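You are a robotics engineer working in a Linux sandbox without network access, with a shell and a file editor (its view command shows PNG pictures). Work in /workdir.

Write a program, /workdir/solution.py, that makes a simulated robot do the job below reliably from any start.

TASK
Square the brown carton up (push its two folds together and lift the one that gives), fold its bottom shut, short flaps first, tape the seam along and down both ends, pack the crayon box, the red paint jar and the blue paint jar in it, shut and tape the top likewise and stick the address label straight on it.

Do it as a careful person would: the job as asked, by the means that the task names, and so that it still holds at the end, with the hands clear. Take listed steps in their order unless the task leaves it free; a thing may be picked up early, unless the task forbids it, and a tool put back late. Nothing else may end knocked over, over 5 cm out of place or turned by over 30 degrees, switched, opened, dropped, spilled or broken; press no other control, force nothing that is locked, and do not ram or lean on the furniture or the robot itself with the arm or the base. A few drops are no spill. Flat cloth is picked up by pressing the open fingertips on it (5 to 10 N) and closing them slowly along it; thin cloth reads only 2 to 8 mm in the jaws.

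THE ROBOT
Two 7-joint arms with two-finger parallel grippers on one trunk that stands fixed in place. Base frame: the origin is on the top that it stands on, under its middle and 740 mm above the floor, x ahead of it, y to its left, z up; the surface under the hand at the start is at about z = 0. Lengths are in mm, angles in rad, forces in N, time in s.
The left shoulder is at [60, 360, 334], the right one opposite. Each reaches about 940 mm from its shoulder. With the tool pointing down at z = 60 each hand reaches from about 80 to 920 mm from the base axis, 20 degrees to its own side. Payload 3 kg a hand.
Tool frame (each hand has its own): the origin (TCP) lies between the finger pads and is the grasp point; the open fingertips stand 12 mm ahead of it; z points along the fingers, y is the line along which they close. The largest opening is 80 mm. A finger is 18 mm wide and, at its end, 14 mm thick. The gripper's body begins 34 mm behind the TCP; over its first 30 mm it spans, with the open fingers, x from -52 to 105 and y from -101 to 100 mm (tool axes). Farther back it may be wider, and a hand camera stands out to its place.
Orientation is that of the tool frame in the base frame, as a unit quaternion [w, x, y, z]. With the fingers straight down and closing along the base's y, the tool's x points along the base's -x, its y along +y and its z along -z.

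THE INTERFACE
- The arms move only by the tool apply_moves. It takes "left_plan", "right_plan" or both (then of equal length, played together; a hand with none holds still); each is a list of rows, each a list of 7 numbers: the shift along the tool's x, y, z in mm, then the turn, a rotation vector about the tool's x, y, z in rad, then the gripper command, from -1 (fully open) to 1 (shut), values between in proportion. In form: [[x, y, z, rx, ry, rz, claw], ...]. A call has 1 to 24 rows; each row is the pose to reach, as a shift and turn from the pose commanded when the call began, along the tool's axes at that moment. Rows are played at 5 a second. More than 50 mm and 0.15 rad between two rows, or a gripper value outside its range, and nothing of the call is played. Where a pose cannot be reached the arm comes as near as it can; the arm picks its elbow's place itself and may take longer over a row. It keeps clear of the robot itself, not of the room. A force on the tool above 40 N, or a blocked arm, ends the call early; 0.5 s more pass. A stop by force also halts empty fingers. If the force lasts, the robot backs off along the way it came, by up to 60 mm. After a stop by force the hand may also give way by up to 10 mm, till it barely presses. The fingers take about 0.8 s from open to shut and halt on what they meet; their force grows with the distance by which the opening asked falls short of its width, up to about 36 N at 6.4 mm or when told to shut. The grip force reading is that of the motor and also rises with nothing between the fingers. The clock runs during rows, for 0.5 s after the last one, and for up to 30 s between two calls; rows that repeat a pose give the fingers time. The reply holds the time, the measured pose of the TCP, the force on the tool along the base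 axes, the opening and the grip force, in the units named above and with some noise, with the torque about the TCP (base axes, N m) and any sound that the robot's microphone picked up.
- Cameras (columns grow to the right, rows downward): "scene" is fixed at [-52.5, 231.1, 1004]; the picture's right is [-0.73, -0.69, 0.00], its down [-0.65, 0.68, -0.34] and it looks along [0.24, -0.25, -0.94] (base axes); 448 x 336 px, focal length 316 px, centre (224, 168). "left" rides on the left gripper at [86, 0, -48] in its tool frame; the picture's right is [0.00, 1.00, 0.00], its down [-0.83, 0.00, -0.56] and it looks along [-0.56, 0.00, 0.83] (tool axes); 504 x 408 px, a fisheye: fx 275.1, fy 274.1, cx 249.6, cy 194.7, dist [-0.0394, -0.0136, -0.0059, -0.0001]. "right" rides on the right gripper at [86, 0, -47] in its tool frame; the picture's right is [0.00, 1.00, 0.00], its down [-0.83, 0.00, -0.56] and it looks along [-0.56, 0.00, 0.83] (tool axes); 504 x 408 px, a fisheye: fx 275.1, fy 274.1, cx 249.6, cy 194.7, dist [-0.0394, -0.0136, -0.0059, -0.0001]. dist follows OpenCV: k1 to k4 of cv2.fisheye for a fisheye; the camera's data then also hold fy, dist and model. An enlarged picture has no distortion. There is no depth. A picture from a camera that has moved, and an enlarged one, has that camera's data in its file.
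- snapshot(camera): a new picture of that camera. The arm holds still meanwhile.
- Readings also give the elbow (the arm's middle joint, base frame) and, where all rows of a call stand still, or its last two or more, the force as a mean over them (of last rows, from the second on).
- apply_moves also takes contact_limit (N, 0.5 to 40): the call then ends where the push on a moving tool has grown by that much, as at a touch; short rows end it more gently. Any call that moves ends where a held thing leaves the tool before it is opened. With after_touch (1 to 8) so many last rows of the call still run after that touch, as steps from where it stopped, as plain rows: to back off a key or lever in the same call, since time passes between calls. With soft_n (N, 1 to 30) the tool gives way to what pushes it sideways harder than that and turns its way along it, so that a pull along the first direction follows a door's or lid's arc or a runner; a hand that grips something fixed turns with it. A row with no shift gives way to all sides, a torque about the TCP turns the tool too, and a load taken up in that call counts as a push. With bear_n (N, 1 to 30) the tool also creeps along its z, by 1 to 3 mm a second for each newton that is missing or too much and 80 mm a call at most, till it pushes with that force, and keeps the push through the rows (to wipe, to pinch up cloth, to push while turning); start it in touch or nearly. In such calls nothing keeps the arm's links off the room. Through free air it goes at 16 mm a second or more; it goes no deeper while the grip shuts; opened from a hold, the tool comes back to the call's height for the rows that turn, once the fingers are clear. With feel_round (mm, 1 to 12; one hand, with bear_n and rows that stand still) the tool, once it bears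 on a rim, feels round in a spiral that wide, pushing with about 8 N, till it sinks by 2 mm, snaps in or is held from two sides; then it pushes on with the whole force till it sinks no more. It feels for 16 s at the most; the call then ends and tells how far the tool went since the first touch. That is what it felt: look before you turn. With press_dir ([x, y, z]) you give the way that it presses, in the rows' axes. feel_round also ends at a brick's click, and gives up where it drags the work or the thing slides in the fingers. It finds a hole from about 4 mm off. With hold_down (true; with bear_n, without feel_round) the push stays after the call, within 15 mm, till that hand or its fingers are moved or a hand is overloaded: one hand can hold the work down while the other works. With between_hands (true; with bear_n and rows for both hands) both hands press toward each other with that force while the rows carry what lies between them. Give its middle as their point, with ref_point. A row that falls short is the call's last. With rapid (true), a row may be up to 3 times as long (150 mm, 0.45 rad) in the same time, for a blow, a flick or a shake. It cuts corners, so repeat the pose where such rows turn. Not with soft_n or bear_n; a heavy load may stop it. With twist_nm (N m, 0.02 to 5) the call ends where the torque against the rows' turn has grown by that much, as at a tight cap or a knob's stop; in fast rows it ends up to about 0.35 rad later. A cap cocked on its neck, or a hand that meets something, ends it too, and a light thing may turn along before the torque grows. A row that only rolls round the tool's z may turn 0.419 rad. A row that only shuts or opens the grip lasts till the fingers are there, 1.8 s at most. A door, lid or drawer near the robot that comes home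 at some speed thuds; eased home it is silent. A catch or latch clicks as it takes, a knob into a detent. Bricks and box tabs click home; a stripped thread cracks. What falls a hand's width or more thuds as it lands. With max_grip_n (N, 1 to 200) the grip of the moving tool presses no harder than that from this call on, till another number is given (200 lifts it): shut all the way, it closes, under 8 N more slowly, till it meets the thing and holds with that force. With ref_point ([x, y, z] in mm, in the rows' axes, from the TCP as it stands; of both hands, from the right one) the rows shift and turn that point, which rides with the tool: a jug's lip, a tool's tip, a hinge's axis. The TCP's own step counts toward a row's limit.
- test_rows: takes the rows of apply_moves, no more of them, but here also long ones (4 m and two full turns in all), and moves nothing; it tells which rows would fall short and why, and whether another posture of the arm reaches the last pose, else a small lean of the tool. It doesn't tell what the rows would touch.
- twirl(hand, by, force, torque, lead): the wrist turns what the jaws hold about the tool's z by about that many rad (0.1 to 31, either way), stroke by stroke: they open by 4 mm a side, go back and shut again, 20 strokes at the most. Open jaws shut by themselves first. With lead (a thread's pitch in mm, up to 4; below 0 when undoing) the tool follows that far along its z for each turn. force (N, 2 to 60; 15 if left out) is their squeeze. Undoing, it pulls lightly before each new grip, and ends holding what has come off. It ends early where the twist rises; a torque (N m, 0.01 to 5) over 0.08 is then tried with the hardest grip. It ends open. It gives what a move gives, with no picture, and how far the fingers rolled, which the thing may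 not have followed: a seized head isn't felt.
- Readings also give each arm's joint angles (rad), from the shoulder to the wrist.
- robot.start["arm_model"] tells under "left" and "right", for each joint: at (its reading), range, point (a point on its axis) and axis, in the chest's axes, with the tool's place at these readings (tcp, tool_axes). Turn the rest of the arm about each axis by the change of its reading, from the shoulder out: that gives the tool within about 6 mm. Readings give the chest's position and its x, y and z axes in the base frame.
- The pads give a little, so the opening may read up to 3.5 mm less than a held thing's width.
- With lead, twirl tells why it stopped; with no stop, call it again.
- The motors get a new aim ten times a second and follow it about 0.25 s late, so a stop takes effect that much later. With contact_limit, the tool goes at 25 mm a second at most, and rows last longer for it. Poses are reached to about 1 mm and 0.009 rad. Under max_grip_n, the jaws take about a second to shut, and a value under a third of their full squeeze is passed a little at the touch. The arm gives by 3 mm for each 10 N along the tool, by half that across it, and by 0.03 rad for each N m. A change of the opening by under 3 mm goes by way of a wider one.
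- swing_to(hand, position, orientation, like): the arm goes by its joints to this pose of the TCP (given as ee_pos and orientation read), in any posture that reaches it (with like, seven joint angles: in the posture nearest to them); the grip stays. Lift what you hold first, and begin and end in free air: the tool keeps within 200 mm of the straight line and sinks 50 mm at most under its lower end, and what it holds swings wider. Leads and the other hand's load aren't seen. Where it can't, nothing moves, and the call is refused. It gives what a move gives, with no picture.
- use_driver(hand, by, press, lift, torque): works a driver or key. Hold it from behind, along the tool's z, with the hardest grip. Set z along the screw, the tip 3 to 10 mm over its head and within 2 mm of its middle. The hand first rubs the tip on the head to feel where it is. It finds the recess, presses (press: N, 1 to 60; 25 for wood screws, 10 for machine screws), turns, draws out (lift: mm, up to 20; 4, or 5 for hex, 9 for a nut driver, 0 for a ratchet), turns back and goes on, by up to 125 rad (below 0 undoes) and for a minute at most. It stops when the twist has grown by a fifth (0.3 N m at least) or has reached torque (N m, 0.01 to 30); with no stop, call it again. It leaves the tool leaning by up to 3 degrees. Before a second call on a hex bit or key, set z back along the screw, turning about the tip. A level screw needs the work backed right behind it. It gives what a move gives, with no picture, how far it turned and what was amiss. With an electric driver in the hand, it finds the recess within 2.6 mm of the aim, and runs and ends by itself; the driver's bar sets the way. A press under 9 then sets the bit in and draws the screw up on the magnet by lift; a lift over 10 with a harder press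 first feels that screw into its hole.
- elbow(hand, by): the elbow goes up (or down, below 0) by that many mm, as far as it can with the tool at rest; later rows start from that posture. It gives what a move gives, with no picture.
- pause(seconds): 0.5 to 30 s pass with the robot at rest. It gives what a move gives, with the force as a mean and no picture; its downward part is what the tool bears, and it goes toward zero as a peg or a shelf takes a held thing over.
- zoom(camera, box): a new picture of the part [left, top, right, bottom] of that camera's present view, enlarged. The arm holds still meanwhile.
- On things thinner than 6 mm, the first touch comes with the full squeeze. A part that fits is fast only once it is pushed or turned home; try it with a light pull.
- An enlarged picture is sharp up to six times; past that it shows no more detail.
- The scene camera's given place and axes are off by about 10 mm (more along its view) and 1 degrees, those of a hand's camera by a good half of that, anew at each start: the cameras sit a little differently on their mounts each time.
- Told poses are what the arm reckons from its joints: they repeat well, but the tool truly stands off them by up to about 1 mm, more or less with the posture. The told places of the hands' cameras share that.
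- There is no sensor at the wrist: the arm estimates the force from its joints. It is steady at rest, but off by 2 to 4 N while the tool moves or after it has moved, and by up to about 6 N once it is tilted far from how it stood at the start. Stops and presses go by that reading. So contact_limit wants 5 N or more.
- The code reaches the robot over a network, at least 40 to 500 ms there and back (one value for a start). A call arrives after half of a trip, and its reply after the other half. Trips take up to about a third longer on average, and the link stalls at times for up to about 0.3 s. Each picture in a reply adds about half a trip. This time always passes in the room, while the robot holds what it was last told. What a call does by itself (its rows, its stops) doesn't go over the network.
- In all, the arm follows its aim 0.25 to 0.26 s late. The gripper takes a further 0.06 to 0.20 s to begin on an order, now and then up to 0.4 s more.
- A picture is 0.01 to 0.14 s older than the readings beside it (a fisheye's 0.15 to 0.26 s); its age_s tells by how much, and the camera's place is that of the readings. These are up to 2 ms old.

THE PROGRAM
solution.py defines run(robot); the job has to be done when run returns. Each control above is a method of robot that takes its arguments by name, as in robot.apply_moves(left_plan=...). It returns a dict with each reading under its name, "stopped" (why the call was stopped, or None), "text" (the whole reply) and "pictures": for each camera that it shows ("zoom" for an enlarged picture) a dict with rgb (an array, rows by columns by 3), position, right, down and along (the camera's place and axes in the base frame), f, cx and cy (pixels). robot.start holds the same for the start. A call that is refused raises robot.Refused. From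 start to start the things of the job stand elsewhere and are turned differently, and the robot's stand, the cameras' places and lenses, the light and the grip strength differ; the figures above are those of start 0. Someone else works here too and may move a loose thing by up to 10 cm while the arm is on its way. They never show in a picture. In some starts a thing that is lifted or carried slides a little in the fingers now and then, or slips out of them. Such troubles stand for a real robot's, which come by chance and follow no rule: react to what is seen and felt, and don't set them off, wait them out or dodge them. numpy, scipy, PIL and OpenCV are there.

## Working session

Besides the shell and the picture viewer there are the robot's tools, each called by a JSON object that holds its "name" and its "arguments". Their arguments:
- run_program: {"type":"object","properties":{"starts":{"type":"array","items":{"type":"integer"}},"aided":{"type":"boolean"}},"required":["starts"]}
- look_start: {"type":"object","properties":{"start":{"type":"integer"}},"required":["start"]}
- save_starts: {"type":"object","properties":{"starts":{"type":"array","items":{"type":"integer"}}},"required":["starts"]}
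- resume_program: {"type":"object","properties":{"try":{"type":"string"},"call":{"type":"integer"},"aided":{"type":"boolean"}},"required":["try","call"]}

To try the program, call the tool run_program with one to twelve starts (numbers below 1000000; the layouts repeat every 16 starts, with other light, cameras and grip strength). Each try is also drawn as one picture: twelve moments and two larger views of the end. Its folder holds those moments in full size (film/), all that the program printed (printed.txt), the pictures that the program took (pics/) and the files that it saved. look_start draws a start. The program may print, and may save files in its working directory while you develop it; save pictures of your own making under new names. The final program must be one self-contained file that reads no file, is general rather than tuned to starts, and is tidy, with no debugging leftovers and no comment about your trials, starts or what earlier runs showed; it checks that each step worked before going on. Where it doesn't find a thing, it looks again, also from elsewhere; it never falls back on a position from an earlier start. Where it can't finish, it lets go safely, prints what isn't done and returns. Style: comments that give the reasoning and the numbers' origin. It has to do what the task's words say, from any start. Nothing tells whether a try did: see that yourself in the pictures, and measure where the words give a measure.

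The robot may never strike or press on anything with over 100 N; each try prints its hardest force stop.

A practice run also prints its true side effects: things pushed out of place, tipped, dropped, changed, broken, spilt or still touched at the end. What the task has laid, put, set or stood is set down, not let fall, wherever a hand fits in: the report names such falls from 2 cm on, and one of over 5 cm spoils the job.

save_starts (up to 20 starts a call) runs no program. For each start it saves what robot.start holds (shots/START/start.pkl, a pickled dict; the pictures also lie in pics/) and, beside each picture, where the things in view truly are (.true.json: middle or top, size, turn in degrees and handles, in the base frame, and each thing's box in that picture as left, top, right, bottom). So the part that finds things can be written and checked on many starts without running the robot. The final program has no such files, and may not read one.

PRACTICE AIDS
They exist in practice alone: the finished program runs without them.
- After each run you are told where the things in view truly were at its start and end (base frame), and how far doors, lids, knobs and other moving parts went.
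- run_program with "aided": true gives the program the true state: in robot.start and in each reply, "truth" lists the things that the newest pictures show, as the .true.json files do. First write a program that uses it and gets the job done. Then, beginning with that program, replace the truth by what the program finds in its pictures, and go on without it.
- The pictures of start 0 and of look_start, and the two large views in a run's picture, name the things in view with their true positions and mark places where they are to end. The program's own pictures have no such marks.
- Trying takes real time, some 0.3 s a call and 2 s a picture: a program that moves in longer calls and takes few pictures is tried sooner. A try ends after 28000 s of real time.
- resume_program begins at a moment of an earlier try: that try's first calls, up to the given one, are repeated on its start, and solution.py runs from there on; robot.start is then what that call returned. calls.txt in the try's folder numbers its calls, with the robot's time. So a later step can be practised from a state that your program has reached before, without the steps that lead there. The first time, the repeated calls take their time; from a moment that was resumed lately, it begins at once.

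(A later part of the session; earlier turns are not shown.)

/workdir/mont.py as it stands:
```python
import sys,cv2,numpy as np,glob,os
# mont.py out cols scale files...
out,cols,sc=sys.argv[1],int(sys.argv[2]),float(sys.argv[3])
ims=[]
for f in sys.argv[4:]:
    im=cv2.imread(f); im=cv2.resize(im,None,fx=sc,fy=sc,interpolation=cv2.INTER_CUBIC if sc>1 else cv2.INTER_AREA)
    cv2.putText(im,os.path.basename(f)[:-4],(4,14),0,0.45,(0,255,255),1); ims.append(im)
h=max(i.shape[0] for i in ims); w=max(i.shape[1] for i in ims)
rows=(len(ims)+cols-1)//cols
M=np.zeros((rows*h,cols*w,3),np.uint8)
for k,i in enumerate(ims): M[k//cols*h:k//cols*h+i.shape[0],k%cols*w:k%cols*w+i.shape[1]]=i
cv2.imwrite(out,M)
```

{"name": "run_program", "arguments": {"starts": [4,15,7,6,13,14], "aided": true}}

```text
start 4: the program ran to its end; ended at 795 s after 318 calls; force stops 0; side effects: none; picture: runs/076_start4/film.png
truly, at the start (base frame, mm): crayon box middle [325.0, 256.0, 17.0], turned 179.0 degrees; brown carton inside top [68.0, -165.0, 74.0], turned -90.0 degrees; paint jar middle [364.0, 166.0, 26.0], turned 176.0 degrees; paint jar middle [274.0, 172.0, 26.0], turned 176.0 degrees; address label middle [22.0, 165.0, 75.0], turned -90.0 degrees; carton leaflet middle [510.0, -165.0, 133.0], turned -90.0 degrees; goods board middle [322.0, 214.0, 3.0], turned 176.0 degrees; purple painting shirt middle [370.0, 541.0, 6.0], its own corners (two of the hem, then the upper outer ends) [[203.0, 310.0, 8.0], [536.0, 310.0, 3.0], [622.0, 655.0, 3.0], [118.0, 655.0, 8.0]], the middle of its top edge [370.0, 744.0, 6.0], 100% lying open; orange painting shirt middle [330.0, 541.0, 2.0], its own corners (two of the hem, then the upper outer ends) [[163.0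, 310.0, 2.0], [497.0, 310.0, 2.0], [582.0, 656.0, 2.0], [78.0, 656.0, 3.0]], the middle of its top edge [330.0, 744.0, 2.0], 100% lying open; brown carton left top flap middle [190.0, -135.0, 8.0], turned to 0.0 degrees (shut 90.0, open 0.0); brown carton front top flap middle [194.0, -165.0, 2.0], turned to 0.0 degrees (shut 90.0, open 0.0)
truly, at the end (base frame, mm): brown carton middle [380.0, -163.0, 119.0], turned -74.0 degrees; crayon box middle [325.0, 256.0, 17.0], turned 179.0 degrees; brown carton inside top [449.0, -143.0, 161.0], turned -74.0 degrees; paint jar middle [364.0, 166.0, 26.0], turned 176.0 degrees; paint jar middle [274.0, 172.0, 26.0], turned 176.0 degrees; address label middle [22.0, 165.0, 75.0], turned -90.0 degrees; brown carton right bottom flap middle [466.0, -206.0, 163.0], turned to 90.0 degrees (shut 90.0, open 0.0); brown carton right wall middle [477.0, -240.0, 119.0], turned to 90.5 degrees (shut 90.0, open 0.0); purple painting shirt middle [370.0, 541.0, 6.0], its own corners (two of the hem, then the upper outer ends) [[203.0, 310.0, 8.0], [536.0, 310.0, 3.0], [622.0, 655.0, 3.0], [118.0, 655.0, 8.0]], the middle of its top edge [370.0, 744.0, 6.0], 100% lying open; brown carton front bottom flap middle [414.0, -153.0, 167.0], turned to 90.3 degrees (shut 90.0, open 0.0); orange painting shirt middle [330.0, 541.0, 2.0], its own corners (two of the hem, then the upper outer ends) [[163.0, 310.0, 2.0], [497.0, 310.0, 2.0], [582.0, 656.0, 2.0], [78.0, 656.0, 3.0]], the middle of its top edge [330.0, 744.0, 2.0], 100% lying open; red tape gun middle [173.0, -536.0, 29.0], turned 10.0 degrees; brown carton back bottom flap middle [483.0, -132.0, 167.0], turned to 90.3 degrees (shut 90.0, open 0.0); brown carton right top flap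 middle [477.0, -240.0, 39.0], turned to -0.0 degrees (shut 90.0, open 0.0)
truly, parts that move: brown carton left top flap turns from 90 (shut) to 0 (open) degrees: 0 at the start, 0 to 0.4 on the way, 0.3 at the end; brown carton front top flap turns from 90 (shut) to 0 (open) degrees: 0 at the start, 0 to 1.6 on the way, 0.1 at the end; brown carton back top flap turns from 90 (shut) to 0 (open) degrees: 0 at the start, 0 to 1 on the way, 0.7 at the end; brown carton back wall turns from 90 (shut) to 0 (open) degrees: 178 at the start, 45 to 178 on the way, 89.5 at the end; brown carton left wall turns from 90 (shut) to 0 (open) degrees: 2 at the start, 2 to 135 on the way, 90.5 at the end; brown carton back bottom flap turns from 90 (shut) to 0 (open) degrees: 0 at the start, 0 to 90.4 on the way, 90.3 at the end; brown carton front bottom flap turns from 90 (shut) to 0 (open) degrees: 0 at the start, 0 to 90.4 on the way, 90.3 at the end; brown carton left bottom flap turns from 90 (shut) to 0 (open) degrees: 0 at the start, 0 to 150.8 on the way, 90 at the end
Trying again, as the carton slipped out of the hands.
Trying again, as the tape gun slid in the fingers.
Trying again, as the tape gun slipped out of the fingers.

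start 15: the program ran to its end; ended at 870 s after 293 calls; force stops 0; side effects: none; picture: runs/076_start15/film.png
truly, at the start (base frame, mm): crayon box middle [265.0, 70.0, 17.0], turned 95.0 degrees; paint jar middle [180.0, 21.0, 26.0], turned 92.0 degrees; paint jar middle [176.0, 111.0, 26.0], turned 92.0 degrees; address label middle [22.0, 165.0, 75.0], turned -90.0 degrees; carton leaflet middle [510.0, -165.0, 133.0], turned -90.0 degrees; red tape gun middle [170.0, -515.0, 29.0], turned 10.0 degrees; goods board middle [223.0, 68.0, 3.0], turned 92.0 degrees; brown carton right top flap middle [191.0, -335.0, 4.0], turned to -0.0 degrees (shut 90.0, open 0.0); brown carton back top flap middle [194.0, -305.0, 11.0], turned to 0.0 degrees (shut 90.0, open 0.0)
truly, at the end (base frame, mm): brown carton middle [422.0, -295.0, 119.0], turned -62.0 degrees; crayon box middle [214.0, 78.0, 17.0], turned 27.0 degrees; brown carton inside top [485.0, -261.0, 161.0], turned -62.0 degrees; paint jar middle [156.0, 10.0, 26.0], turned 120.0 degrees; paint jar middle [174.0, 114.0, 26.0], turned 88.0 degrees; address label middle [22.0, 165.0, 75.0], turned -90.0 degrees; brown carton right bottom flap middle [516.0, -319.0, 163.0], turned to 90.4 degrees (shut 90.0, open 0.0); brown carton front bottom flap middle [453.0, -278.0, 167.0], turned to 90.3 degrees (shut 90.0, open 0.0); brown carton right wall middle [533.0, -350.0, 119.0], turned to 89.9 degrees (shut 90.0, open 0.0); brown carton back bottom flap middle [517.0, -244.0, 167.0], turned to 90.3 degrees (shut 90.0, open 0.0); brown carton left bottom flap middle [453.0, -203.0, 163.0], turned to 90.0 degrees (shut 90.0, open 0.0); purple painting shirt middle [370.0,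 541.0, 6.0], its own corners (two of the hem, then the upper outer ends) [[203.0, 310.0, 8.0], [536.0, 310.0, 3.0], [621.0, 655.0, 3.0], [118.0, 655.0, 8.0]], the middle of its top edge [370.0, 744.0, 6.0], 100% lying open; brown carton right top flap middle [533.0, -350.0, 39.0], turned to 0.0 degrees (shut 90.0, open 0.0); brown carton back wall middle [548.0, -227.0, 119.0], turned to 90.1 degrees (shut 90.0, open 0.0); orange painting shirt middle [330.0, 541.0, 2.0], its own corners (two of the hem, then the upper outer ends) [[163.0, 310.0, 2.0], [497.0, 310.0, 2.0], [582.0, 656.0, 2.0], [77.0, 656.0, 3.0]], the middle of its top edge [330.0, 744.0, 2.0], 100% lying open; brown carton front top flap middle [422.0, -295.0, 35.0], turned to 0.1 degrees (shut 90.0, open 0.0)
truly, parts that move: brown carton right top flap turns from 90 (shut) to 0 (open) degrees: -0 at the start, -0 to -0 on the way, 0 at the end; brown carton back top flap turns from 90 (shut) to 0 (open) degrees: 0 at the start, 0 to 1.8 on the way, 1.3 at the end; brown carton front top flap turns from 90 (shut) to 0 (open) degrees: 0 at the start, -0.3 to 1.1 on the way, 0.1 at the end; brown carton left top flap turns from 90 (shut) to 0 (open) degrees: 0 at the start, 0 to 0.7 on the way, 0.7 at the end; brown carton back wall turns from 90 (shut) to 0 (open) degrees: 178 at the start, 45 to 178 on the way, 90.1 at the end; brown carton left wall turns from 90 (shut) to 0 (open) degrees: 2 at the start, 2 to 135 on the way, 89.9 at the end; brown carton back bottom flap turns from 90 (shut) to 0 (open) degrees: 0 at the start, 0 to 90.4 on the way, 90.3 at the end; brown carton front bottom flap turns from 90 (shut) to 0 (open) degrees: 0 at the start, 0 to 90.4 on the way, 90.3 at the end
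Trying again, as the carton slipped out of the hands.
Trying again, as the tape gun slipped out of the fingers.
Trying again, as the tape gun was not found.
Trying again, as the tape gun was not found.
Trying again, as the right hand found no way to [ 496. -106.  121.].
Trying again, as the right hand found no way to [ 496. -106.  121.].
Trying again, as the right hand found no way to [ 496. -106.  121.].
Trying again, as the right hand found no way to [ 496. -106.  121.].
Trying again, as the right hand found no way to [ 496. -106.  121.].
Trying again, as the right hand found no way to [ 496. -106.  121.].
Could not tape the bottom: the right hand found no way to [ 496. -106.  121.].

start 7: the program ran to its end; ended at 751 s after 333 calls; force stops 0; side effects: none; picture: runs/076_start7/film.png
truly, at the start (base frame, mm): crayon box middle [348.0, 145.0, 17.0], turned 21.0 degrees; brown carton inside top [81.0, -87.0, 74.0], turned -88.0 degrees; paint jar middle [278.0, 213.0, 26.0], turned 18.0 degrees; paint jar middle [364.0, 241.0, 26.0], turned 18.0 degrees; address label middle [27.0, 177.0, 75.0], turned -113.0 degrees; carton leaflet middle [492.0, -173.0, 133.0], turned -92.0 degrees; purple painting shirt middle [370.0, 541.0, 6.0], its own corners (two of the hem, then the upper outer ends) [[203.0, 310.0, 8.0], [536.0, 310.0, 3.0], [622.0, 655.0, 3.0], [118.0, 655.0, 8.0]], the middle of its top edge [370.0, 744.0, 6.0], 100% lying open; orange painting shirt middle [330.0, 541.0, 2.0], its own corners (two of the hem, then the upper outer ends) [[163.0, 310.0, 2.0], [497.0, 310.0, 2.0], [582.0, 656.0, 2.0], [78.0, 656.0, 3.0]], the middle of its top edge [330.0, 744.0, 2.0], 100% lying open; goods board middle [335.0,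 184.0, 3.0], turned 18.0 degrees
truly, at the end (base frame, mm): brown carton middle [448.0, -161.0, 119.0], turned -80.0 degrees; crayon box middle [348.0, 145.0, 17.0], turned 21.0 degrees; brown carton inside top [518.0, -149.0, 161.0], turned -80.0 degrees; paint jar middle [278.0, 213.0, 26.0], turned 18.0 degrees; paint jar middle [364.0, 241.0, 26.0], turned 18.0 degrees; address label middle [27.0, 177.0, 75.0], turned -113.0 degrees; brown carton right bottom flap middle [530.0, -214.0, 163.0], turned to 90.0 degrees (shut 90.0, open 0.0); brown carton right wall middle [536.0, -249.0, 119.0], turned to 89.9 degrees (shut 90.0, open 0.0); purple painting shirt middle [370.0, 541.0, 6.0], its own corners (two of the hem, then the upper outer ends) [[203.0, 310.0, 8.0], [536.0, 310.0, 3.0], [622.0, 655.0, 3.0], [118.0, 655.0, 8.0]], the middle of its top edge [370.0, 744.0, 6.0], 100% lying open; brown carton front bottom flap middle [483.0, -155.0, 167.0], turned to 90.3 degrees (shut 90.0, open 0.0); orange painting shirt middle [330.0, 541.0, 2.0], its own corners (two of the hem, then the upper outer ends) [[163.0, 310.0, 2.0], [497.0, 310.0, 2.0], [582.0, 656.0, 2.0], [78.0, 656.0, 3.0]], the middle of its top edge [330.0, 744.0, 2.0], 100% lying open; brown carton back bottom flap middle [554.0, -143.0, 167.0], turned to 90.3 degrees (shut 90.0, open 0.0); brown carton right top flap middle [536.0, -249.0, 39.0], turned to -0.0 degrees (shut 90.0, open 0.0)
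truly, parts that move: brown carton back top flap turns from 90 (shut) to 0 (open) degrees: 0 at the start, 0 to 1.2 on the way, 1 at the end; brown carton front top flap turns from 90 (shut) to 0 (open) degrees: 0 at the start, 0 to 1.7 on the way, -0 at the end; brown carton left top flap turns from 90 (shut) to 0 (open) degrees: 0 at the start, 0 to 0.5 on the way, 0.3 at the end; brown carton back wall turns from 90 (shut) to 0 (open) degrees: 178 at the start, 45 to 178 on the way, 90.1 at the end; brown carton back bottom flap turns from 90 (shut) to 0 (open) degrees: 0 at the start, -1.7 to 90.4 on the way, 90.3 at the end; brown carton left wall turns from 90 (shut) to 0 (open) degrees: 2 at the start, 2 to 135 on the way, 89.9 at the end; brown carton right top flap turns from 90 (shut) to 0 (open) degrees: -0 at the start, -0 to -0 on the way, -0 at the end; brown carton left bottom flap turns from 90 (shut) to 0 (open) degrees: 0 at the start, 0 to 150.1 on the way, 90 at the end
Trying again, as the carton slipped out of the hands.
Trying again, as the tape gun slipped out of the fingers.
Trying again, as the tape gun slipped out of the fingers.
Trying again, as the right hand found no way to [ 411. -219.  121.].
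Trying again, as the right hand found no way to [ 411. -219.  121.].
Trying again, as the right hand found no way to [ 411. -219.  121.].
Trying again, as the right hand found no way to [ 411. -219.  121.].
Trying again, as the right hand found no way to [ 411. -219.  121.].
Trying again, as the right hand found no way to [ 411. -219.  121.].
Trying again, as the right hand found no way to [ 411. -219.  121.].
Could not tape the bottom: the right hand found no way to [ 411. -219.  121.].

start 6: the program ran to its end; ended at 465 s after 189 calls; force stops 0; side effects: none; picture: runs/076_start6/film.png
truly, at the start (base frame, mm): brown carton middle [111.0, -165.0, 2.0], turned -90.0 degrees; crayon box middle [321.0, 199.0, 17.0], turned 103.0 degrees; brown carton inside top [68.0, -165.0, 74.0], turned -90.0 degrees; paint jar middle [243.0, 140.0, 26.0], turned 100.0 degrees; paint jar middle [228.0, 229.0, 26.0], turned 100.0 degrees; address label middle [22.0, 165.0, 75.0], turned -90.0 degrees; carton leaflet middle [510.0, -165.0, 133.0], turned -90.0 degrees; goods board middle [280.0, 192.0, 3.0], turned 100.0 degrees; brown carton front top flap middle [194.0, -165.0, 2.0], turned to 0.0 degrees (shut 90.0, open 0.0); brown carton left top flap middle [190.0, -135.0, 8.0], turned to 0.0 degrees (shut 90.0, open 0.0); brown carton back top flap middle [194.0, -305.0, 11.0], turned to 0.0 degrees (shut 90.0, open 0.0); purple painting shirt middle [370.0, 541.0, 6.0], its own corners (two of the hem, then the upper outer ends) [[203.0, 310.0, 8.0], [536.0, 310.0, 3.0], [621.0, 655.0, 3.0], [118.0, 655.0, 8.0]], the middle of its top edge [370.0, 744.0, 6.0], 100% lying open; orange painting shirt middle [330.0, 541.0, 2.0], its own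 corners (two of the hem, then the upper outer ends) [[163.0, 310.0, 2.0], [497.0, 310.0, 2.0], [582.0, 656.0, 2.0], [77.0, 656.0, 3.0]], the middle of its top edge [330.0, 744.0, 2.0], 100% lying open
truly, at the end (base frame, mm): brown carton middle [386.0, -161.0, 119.0], turned -75.0 degrees; crayon box middle [321.0, 199.0, 17.0], turned 103.0 degrees; brown carton inside top [455.0, -143.0, 161.0], turned -75.0 degrees; paint jar middle [243.0, 140.0, 26.0], turned 100.0 degrees; paint jar middle [228.0, 229.0, 26.0], turned 100.0 degrees; address label middle [22.0, 165.0, 75.0], turned -90.0 degrees; brown carton right bottom flap middle [471.0, -206.0, 164.0], turned to 88.8 degrees (shut 90.0, open 0.0); brown carton right wall middle [481.0, -240.0, 119.0], turned to 91.3 degrees (shut 90.0, open 0.0); brown carton front bottom flap middle [412.0, -154.0, 190.0], turned to 50.2 degrees (shut 90.0, open 0.0); purple painting shirt middle [370.0, 541.0, 6.0], its own corners (two of the hem, then the upper outer ends) [[203.0, 310.0, 8.0], [536.0, 310.0, 3.0], [621.0, 655.0, 3.0], [118.0, 655.0, 8.0]], the middle of its top edge [370.0, 744.0, 6.0], 100% lying open; orange painting shirt middle [330.0, 541.0, 2.0], its own corners (two of the hem, then the upper outer ends) [[163.0, 310.0, 2.0], [497.0, 310.0, 2.0], [582.0, 656.0, 2.0], [77.0, 656.0, 3.0]], the middle of its top edge [330.0, 744.0, 2.0], 100% lying open; brown carton back bottom flap middle [497.0, -129.0, 189.0], turned to 51.8 degrees (shut 90.0, open 0.0); red tape gun middle [565.0, -659.0, 30.0], turned 142.0 degrees; brown carton right top flap middle [480.0, -240.0, 39.0], turned to -0.0 degrees (shut 90.0, open 0.0)
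truly, parts that move: brown carton front top flap turns from 90 (shut) to 0 (open) degrees: 0 at the start, -0.2 to 0.8 on the way, 0.6 at the end; brown carton left top flap turns from 90 (shut) to 0 (open) degrees: 0 at the start, 0 to 0.5 on the way, 0.3 at the end; brown carton back top flap turns from 90 (shut) to 0 (open) degrees: 0 at the start, 0 to 1.5 on the way, 0.6 at the end; brown carton left wall turns from 90 (shut) to 0 (open) degrees: 2 at the start, 2 to 135 on the way, 91.3 at the end; brown carton back wall turns from 90 (shut) to 0 (open) degrees: 178 at the start, 45 to 178 on the way, 88.7 at the end; brown carton back bottom flap turns from 90 (shut) to 0 (open) degrees: 0 at the start, 0 to 88.3 on the way, 51.8 at the end; brown carton front bottom flap turns from 90 (shut) to 0 (open) degrees: 0 at the start, 0 to 85.8 on the way, 50.2 at the end; brown carton right top flap turns from 90 (shut) to 0 (open) degrees: -0 at the start, -0 to -0 on the way, -0 at the end
Trying again, as the tape gun does not sit right in the jaws.
Trying again, as the tape gun slipped out of the fingers.
Trying again, as the right hand found no way to [ 598. -705.  122.].
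Trying again, as the right hand found no way to [ 598. -705.  122.].
Trying again, as the right hand found no way to [ 598. -705.  122.].
Trying again, as the right hand found no way to [ 598. -705.  122.].
Trying again, as the right hand found no way to [ 598. -705.  122.].
Trying again, as the right hand found no way to [ 598. -705.  122.].
Trying again, as the right hand found no way to [ 598. -705.  122.].
Could not tape the bottom: the right hand found no way to [ 598. -705.  122.].

start 13: the program ran to its end; ended at 1040 s after 423 calls; force stops 0; side effects: none; picture: runs/076_start13/film.png
truly, at the start (base frame, mm): crayon box middle [308.0, 177.0, 17.0], turned -179.0 degrees; brown carton inside top [85.0, -130.0, 74.0], turned -95.0 degrees; paint jar middle [350.0, 89.0, 26.0], turned 178.0 degrees; paint jar middle [260.0, 92.0, 26.0], turned 178.0 degrees; address label middle [41.0, 169.0, 75.0], turned -84.0 degrees; carton leaflet middle [499.0, -191.0, 133.0], turned -95.0 degrees; goods board middle [306.0, 135.0, 3.0], turned 178.0 degrees; brown carton back top flap middle [199.0, -280.0, 11.0], turned to 0.0 degrees (shut 90.0, open 0.0); brown carton front top flap middle [211.0, -141.0, 2.0], turned to 0.0 degrees (shut 90.0, open 0.0); brown carton left top flap middle [209.0, -110.0, 8.0], turned to 0.0 degrees (shut 90.0, open 0.0)
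truly, at the end (base frame, mm): brown carton middle [453.0, -107.0, 119.0], turned -91.0 degrees; crayon box middle [308.0, 177.0, 17.0], turned -179.0 degrees; brown carton inside top [524.0, -108.0, 161.0], turned -91.0 degrees; paint jar middle [350.0, 89.0, 26.0], turned 178.0 degrees; paint jar middle [260.0, 92.0, 26.0], turned 178.0 degrees; address label middle [41.0, 169.0, 75.0], turned -84.0 degrees; purple painting shirt middle [370.0, 541.0, 6.0], its own corners (two of the hem, then the upper outer ends) [[203.0, 310.0, 8.0], [536.0, 310.0, 3.0], [621.0, 655.0, 3.0], [118.0, 655.0, 8.0]], the middle of its top edge [370.0, 744.0, 6.0], 100% lying open; brown carton right bottom flap middle [523.0, -173.0, 163.0], turned to 90.0 degrees (shut 90.0, open 0.0); orange painting shirt middle [330.0, 541.0, 2.0], its own corners (two of the hem, then the upper outer ends) [[163.0, 310.0, 2.0], [497.0, 310.0, 2.0], [582.0, 656.0, 2.0], [77.0, 656.0, 3.0]], the middle of its top edge [330.0, 744.0, 2.0], 100% lying open; brown carton right wall middle [523.0, -208.0, 119.0], turned to 91.0 degrees (shut 90.0, open 0.0); red tape gun middle [132.0, -535.0, 29.0], turned 9.0 degrees; brown carton front bottom flap middle [488.0, -107.0, 167.0], turned to 90.3 degrees (shut 90.0, open 0.0)
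truly, parts that move: brown carton back top flap turns from 90 (shut) to 0 (open) degrees: 0 at the start, -0.1 to 2.2 on the way, 1.2 at the end; brown carton front top flap turns from 90 (shut) to 0 (open) degrees: 0 at the start, -1.2 to 0.6 on the way, -1.1 at the end; brown carton left top flap turns from 90 (shut) to 0 (open) degrees: 0 at the start, 0 to 0.5 on the way, 0.3 at the end; brown carton back wall turns from 90 (shut) to 0 (open) degrees: 178 at the start, 45 to 178 on the way, 89 at the end; brown carton left wall turns from 90 (shut) to 0 (open) degrees: 2 at the start, 2 to 135 on the way, 91 at the end; brown carton back bottom flap turns from 90 (shut) to 0 (open) degrees: 0 at the start, 0 to 90.4 on the way, 90.3 at the end; brown carton front bottom flap turns from 90 (shut) to 0 (open) degrees: 0 at the start, 0 to 90.4 on the way, 90.3 at the end; brown carton left bottom flap turns from 90 (shut) to 0 (open) degrees: 0 at the start, 0 to 148 on the way, 90 at the end
Trying again, as the tape gun slipped out of the fingers.
Trying again, as the tape gun slipped out of the fingers.

start 14: the program ran to its end; ended at 912 s after 228 calls; force stops 2, the hardest at 42 N; side effects: none; picture: runs/076_start14/film.png
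truly, at the start (base frame, mm): crayon box middle [337.0, 247.0, 17.0], turned -176.0 degrees; brown carton inside top [68.0, -165.0, 74.0], turned -90.0 degrees; paint jar middle [384.0, 161.0, 26.0], turned -179.0 degrees; paint jar middle [294.0, 159.0, 26.0], turned -179.0 degrees; address label middle [22.0, 165.0, 75.0], turned -90.0 degrees; carton leaflet middle [510.0, -165.0, 133.0], turned -90.0 degrees; goods board middle [338.0, 205.0, 3.0], turned -179.0 degrees; purple painting shirt middle [370.0, 541.0, 6.0], its own corners (two of the hem, then the upper outer ends) [[203.0, 310.0, 8.0], [536.0, 310.0, 3.0], [622.0, 655.0, 3.0], [118.0, 655.0, 8.0]], the middle of its top edge [370.0, 744.0, 6.0], 100% lying open; orange painting shirt middle [330.0, 541.0, 2.0], its own corners (two of the hem, then the upper outer ends) [[163.0, 310.0, 2.0], [497.0, 310.0, 2.0], [582.0, 656.0, 2.0], [78.0, 656.0, 3.0]], the middle of its top edge [330.0, 744.0, 2.0], 100% lying open
truly, at the end (base frame, mm): brown carton middle [343.0, -302.0, 2.0], turned 88.0 degrees; crayon box middle [337.0, 247.0, 17.0], turned -176.0 degrees; paint jar middle [384.0, 161.0, 26.0], turned -179.0 degrees; paint jar middle [294.0, 159.0, 26.0], turned -179.0 degrees; address label middle [22.0, 165.0, 75.0], turned -90.0 degrees; brown carton back bottom flap middle [427.0, -278.0, 144.0], turned to -1.2 degrees (shut 90.0, open 0.0); brown carton back wall middle [344.0, -274.0, 143.0], turned to 101.4 degrees (shut 90.0, open 0.0); brown carton left bottom flap middle [419.0, -392.0, 73.0], turned to 0.9 degrees (shut 90.0, open 0.0); brown carton left wall middle [339.0, -390.0, 73.0], turned to 78.6 degrees (shut 90.0, open 0.0); brown carton back top flap middle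 [260.0, -271.0, 143.0], turned to 0.2 degrees (shut 90.0, open 0.0); brown carton left top flap middle [260.0, -387.0, 73.0], turned to 0.3 degrees (shut 90.0, open 0.0); purple painting shirt middle [370.0, 541.0, 6.0], its own corners (two of the hem, then the upper outer ends) [[203.0, 310.0, 8.0], [536.0, 310.0, 3.0], [622.0, 655.0, 3.0], [118.0, 655.0, 8.0]], the middle of its top edge [370.0, 744.0, 6.0], 100% lying open; orange painting shirt middle [330.0, 541.0, 2.0], its own corners (two of the hem, then the upper outer ends) [[163.0, 310.0, 2.0], [497.0, 310.0, 2.0], [582.0, 656.0, 2.0], [78.0, 656.0, 3.0]], the middle of its top edge [330.0, 744.0, 2.0], 100% lying open; red tape gun middle [170.0, -515.0, 29.0], turned 10.0 degrees; brown carton right bottom flap middle [426.0, -197.0, 73.0], turned to 12.4 degrees (shut 90.0, open 0.0); brown carton front bottom flap middle [426.0, -305.0, 2.0], turned to 0.1 degrees (shut 90.0, open 0.0)
truly, parts that move: brown carton front top flap turns from 90 (shut) to 0 (open) degrees: 0 at the start, 0 to 1.4 on the way, 1.4 at the end; brown carton back top flap turns from 90 (shut) to 0 (open) degrees: 0 at the start, 0 to 1.4 on the way, 0.2 at the end; brown carton left top flap turns from 90 (shut) to 0 (open) degrees: 0 at the start, 0 to 0.5 on the way, 0.3 at the end; brown carton back wall turns from 90 (shut) to 0 (open) degrees: 178 at the start, 45 to 178 on the way, 101.4 at the end; brown carton left wall turns from 90 (shut) to 0 (open) degrees: 2 at the start, 2 to 135 on the way, 78.6 at the end; brown carton back bottom flap turns from 90 (shut) to 0 (open) degrees: 0 at the start, -1.4 to 0 on the way, -1.2 at the end; brown carton front bottom flap turns from 90 (shut) to 0 (open) degrees: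 0 at the start, -0.3 to 0.1 on the way, 0.1 at the end; brown carton left bottom flap turns from 90 (shut) to 0 (open) degrees: 0 at the start, 0 to 1.4 on the way, 0.9 at the end
Trying again, as the left arm met something on its way.
Trying again, as the hands found no way to their work.
Trying again, as the hands found no way to their work.
Trying again, as the hands found no way to their work.
Trying again, as the hands found no way to their work.
Trying again, as the hands found no way to their work.
Trying again, as the hands found no way to their work.
Trying again, as the hands found no way to their work.
Trying again, as the hands found no way to their work.
Could not stand it bottom up: the hands found no way to their work.
```

```bash
cd /workdir; for s in 4 15 7 6 13; do echo == $s; grep -e INJECT -e "FAILED" -e "take tape" -e " route" -e "gun 240 sup 0.[5-9]" -e "hub 0.[0-6]" -e refused runs/076_start$s/log.txt | cut -c1-100 | uniq | head -16; done; grep -A8 "take tape" runs/076_start6/log.txt | grep -e hub -e held | head -4
```

```text
== 4
#106 FAILED the carton slipped out of the hands bring_to_taping > carry
#166 take tape gun 21.9
#170 route tape gun 4 stray 87 len 491 rad 3.75 y -627 -436 x 553 z 290 cpu 105
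#173 INJECT gun 3 (441.4 -582.7 265.5)
#183 hub 0.01 [-19.0 -1.25 0.25]
#185 FAILED the tape gun slid in the fingers tape > lay_tape > check_grip
#189 hub 0.01 [-29.2 -1.00 -2.25]
#190 route tape gun 4 stray 84 len 405 rad 3.60 y -627 -480 x 540 z 333 cpu 109
#195 INJECT gun 7 (311.6 -605.7 132.4)
#198 FAILED the tape gun slipped out of the fingers tape > lay_tape > put_gun > travel > go_to > swi
#207 spot tape gun 240 sup 0.98 [374.8 -577.0] 36.2 moved 95.6 ERR [0.41 -1.51] -0.25 z 29.0 tilt 0
#213 take tape gun 22.2
#217 route tape gun 4 stray 87 len 484 rad 3.19 y -717 -443 x 544 z 310 cpu 116
#262 route tape gun 7 stray 78 len 894 rad 4.73 y -606 101 x 402 z 326 cpu 125
#298 take tape gun 21.9
#301 route tape gun 4 stray 84 len 329 rad 3.28 y -656 -591 x 312 z 240 cpu 129
== 15
#90 INJECT 6
#121 FAILED the carton slipped out of the hands bring_to_taping > carry
#177 take tape gun 21.9
#181 route tape gun 3 stray 89 len 455 rad 3.89 y -640 -441 x 543 z 269 cpu 114
#229 route tape gun 7 stray 88 len 927 rad 4.15 y -624 105 x 443 z 329 cpu 121
#230 INJECT gun 6 (358.3 63.7 329.4)
#233 FAILED the tape gun slipped out of the fingers tape > put_gun > travel > go_to > <genexpr> > sw
#251 FAILED the tape gun was not found search
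#269 FAILED the tape gun was not found search
#278 spot tape gun 240 sup 0.51 [441.3 -111.2] -154.9 moved 167.3 ERR [-3.06 -4.53] -1.11 z 28.0 til
#280 FAILED the right hand found no way to [ 496. -106.  121.] tape > put_gun > take_gun > fetch > p
#282 FAILED the right hand found no way to [ 496. -106.  121.] tape > put_gun > take_gun > fetch > p
#283 FAILED the right hand found no way to [ 496. -106.  121.] tape > put_gun > take_gun > fetch > p
#284 FAILED the right hand found no way to [ 496. -106.  121.] tape > put_gun > take_gun > fetch > p
#285 FAILED the right hand found no way to [ 496. -106.  121.] tape > put_gun > take_gun > fetch > p
#286 FAILED the right hand found no way to [ 496. -106.  121.] tape > put_gun > take_gun > fetch > p
== 7
#101 INJECT 8
#118 FAILED the carton slipped out of the hands bring_to_taping > carry
#171 take tape gun 22.0
#175 route tape gun 4 stray 87 len 574 rad 5.13 y -628 -444 x 553 z 344 cpu 110
#181 INJECT gun 6 (545.3 -500.6 340.4)
#184 FAILED the tape gun slipped out of the fingers tape > lay_tape > travel > go_to > swing > check
#191 spot tape gun 240 sup 0.61 [491.5 -447.7] 67.4 moved 79.2 ERR [0.10 -1.70] -0.37 z 27.0 tilt 17
#199 take tape gun 22.0
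#200 route tape gun 5 stray 70 len 304 rad 2.48 y -518 -445 x 472 z 250 cpu 140
#221 take tape gun 34.2
#222 route tape gun 2 stray 51 len 46 rad 0.75 y -483 -446 x 391 z 203 cpu 144
#242 take tape gun 22.0
#245 route tape gun 3 stray 82 len 385 rad 2.67 y -640 -444 x 547 z 313 cpu 147
#294 route tape gun 7 stray 90 len 947 rad 4.71 y -606 103 x 436 z 337 cpu 156
#296 INJECT gun 6 (414.9 -99.4 283.6)
#299 FAILED the tape gun slipped out of the fingers tape > put_gun > travel > go_to > <genexpr> > sw
== 6
#139 take tape gun 23.8
#142 FAILED the tape gun does not sit right in the jaws tape > lay_tape > take_gun
#150 take tape gun 22.2
#154 route tape gun 4 stray 81 len 528 rad 3.83 y -616 -438 x 551 z 359 cpu 87
#158 INJECT gun 4 (534.8 -499.3 356.3)
#161 FAILED the tape gun slipped out of the fingers tape > lay_tape > travel > go_to > swing > check
#168 spot tape gun 240 sup 0.64 [568.4 -658.6] 142.4 moved 154.2 ERR [2.45 -2.42] -0.44 z 30.0 tilt 
#171 FAILED the right hand found no way to [ 598. -705.  122.] tape > lay_tape > take_gun > fetch > 
#173 FAILED the right hand found no way to [ 598. -705.  122.] tape > lay_tape > take_gun > fetch > 
#175 FAILED the right hand found no way to [ 598. -705.  122.] tape > lay_tape > take_gun > fetch > 
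#177 FAILED the right hand found no way to [ 598. -705.  122.] tape > lay_tape > take_gun > fetch > 
#179 FAILED the right hand found no way to [ 598. -705.  122.] tape > lay_tape > take_gun > fetch > 
#181 FAILED the right hand found no way to [ 598. -705.  122.] tape > lay_tape > take_gun > fetch > 
#183 FAILED the right hand found no way to [ 598. -705.  122.] tape > lay_tape > take_gun > fetch > 
#185 FAILED the right hand found no way to [ 598. -705.  122.] tape > lay_tape > take_gun > fetch > 
== 13
#139 take tape gun 21.8
#143 route tape gun 4 stray 77 len 616 rad 3.52 y -621 -442 x 551 z 363 cpu 108
#145 refused right [-0.35 -0.42 -0.55 2.83 -1.65 -0.14 -0.82] it found no way there; nothing moved
#145 route tape gun 3 stray 88 len 435 rad 2.12 y -621 -442 x 551 z 371 cpu 109
#145 refused right [-0.49 -0.43 -0.48 2.79 -1.71 -0.08 -1.02] it found no way there; nothing moved
#145 route tape gun 3 stray 76 len 425 rad 2.54 y -620 -442 x 551 z 350 cpu 110
#145 refused right [-0.44 -0.41 -0.52 2.79 -1.58 -0.11 -0.86] it found no way there; nothing moved
#145 route tape gun 3 stray 73 len 431 rad 2.23 y -622 -442 x 551 z 366 cpu 111
#145 refused right [-0.32 -0.50 -0.54 2.80 -1.57 0.09 -1.02] it found no way there; nothing moved
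#145 route tape gun 5 stray 74 len 525 rad 4.34 y -637 -442 x 561 z 316 cpu 114
#145 refused right [-0.95 -0.34 0.16 2.85 -2.10 0.18 -0.92] it found no way there; nothing moved
#145 route tape gun 3 stray 55 len 377 rad 3.00 y -616 -442 x 551 z 332 cpu 115
#147 refused right [0.69 -0.80 -1.54 2.72 -1.73 -0.14 0.66] it found no way there; nothing moved
#147 route tape gun 3 stray 50 len 290 rad 1.87 y -580 -442 x 551 z 394 cpu 116
#149 INJECT gun 6 (467.0 -552.1 397.1)
#152 FAILED the tape gun slipped out of the fingers tape > lay_tape > travel > go_to > swing > check
#140 hub 0.96 [2.50 -11.2 2.25]
#141 held tape gun [4.53 -6.23 28.7] 4.00 1 w 23.8
#151 hub 0.97 [-1.00 -4.00 2.00]
#152 held tape gun [1.06 -1.63 28.7] 5.00 1 w 22.2
```

```bash
cd /workdir && python3 lg.py 076_start14 1 88 125 | grep -v -e walls -e choices | cut -c1-130 | head -16; python3 mont.py v/m.png 3 0.7 $(for s in 15 7 6; do ls runs/076_start$s/film/* | tail -1; done); ls runs/076_start6/film | tail -3
```

```text
== runs/076_start14
88 s squeeze 2 0 6.48
89 s squeeze 3 0 4.38
90 s squeeze 6 0 7.18
91 s INJECT 8
93 s squeeze 9 0 -0.42
94 s squeeze 9 3 -0.79
95 s squeeze 9 -50 -1.86
106 s fallen carton 2 (0.57 0.51)
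108 s spot carton 16 sup 0.58 [542.5 -276.7] 107.9 moved 3.40 ERR [144.4 33.2] -2.92 z 119.0 tilt 90
108 s spot carton 130 sup 0.58 [542.5 -276.7] 107.9 moved 3.40 ERR [144.4 33.2] -2.92 z 119.0 tilt 90
112 s swing left [494.1 -66.2 253.8] q [0.71 0.21 0.02 2.04 0.32 0.79 -0.21] off 0.42 stopped (left hand): the force on the tool p
117 s spot carton 240 sup 0.75 [529.0 -166.4] 99.9 moved 111.1 ERR [22.0 51.0] 1.14 z 119.0 tilt 90
117 s FAILED the left arm met something on its way bring_to_taping > carry > fetch_back > carry > approach > travel_both > <genexp
118 s place [457.0 -146.0] 109.0 6
09_323s.png
10_400s.png
11_465s.png
```

View /workdir/v/m.png

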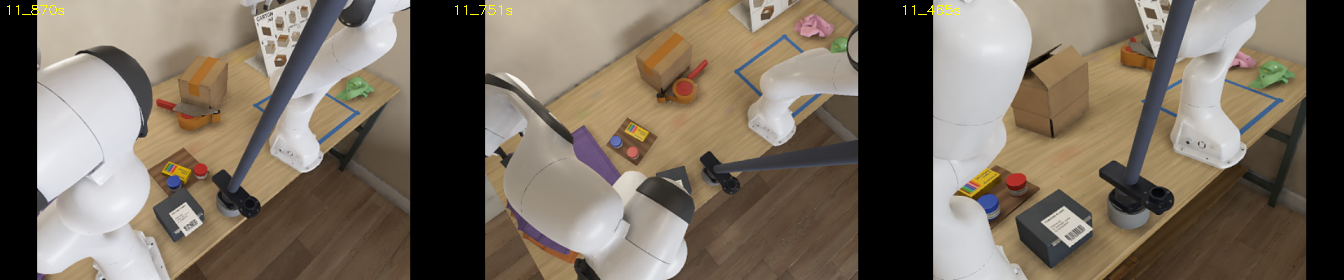

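```bash
cd /workdir && python3 lg.py 076_start6 2 133 141 | sed -E 's/ q \[[^]]*\]//' | grep -v choices | cut -c1-150; echo; grep -c refused runs/076*/log.txt; cat runs/0[56]*/log.txt runs/07*/log.txt | grep " refused " | sed -E 's/.*\] //' | cut -c1-60 | sort | uniq -c | sort -rn | head -5
```

```text
== runs/076_start6
133 s swing right [631.5 -407.5 424.1] off 0.02 None
134 s swing right [456.2 -701.8 326.3] off 0.06 None
135 s swing right [235.7 -589.3 130.7] off 0.10 None
136 s spot tape gun 16 sup 0.84 [168.0 -515.9] 9.63 moved 3.62 ERR [2.17 0.59] 0.37 z 29.0
137 s rows right t 356.8 [132.7 -561.2 31.6] err [-0.38 0.22 0.60] 0.01 F [-0.90 0.50 2.70] w 80.0 None
138 s rows right t 360.7 [132.6 -560.9 31.8] err [-0.48 0.52 0.80] 0.01 F [-3.40 0.10 1.70] w 25.0 None
139 s rows right t 361.8 [132.2 -561.2 31.7] err [-0.88 0.22 0.70] 0.01 F [-1.20 -0.30 2.70] w 23.8 None
139 s take tape gun 23.8
140 s hub 0.96 [2.50 -11.2 2.25]
141 s held tape gun [4.53 -6.23 28.7] 4.00 1 w 23.8

runs/076_start13/log.txt:14
runs/076_start14/log.txt:0
runs/076_start15/log.txt:0
runs/076_start4/log.txt:0
runs/076_start6/log.txt:0
runs/076_start7/log.txt:0
    194 it found no way there; nothing moved
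```

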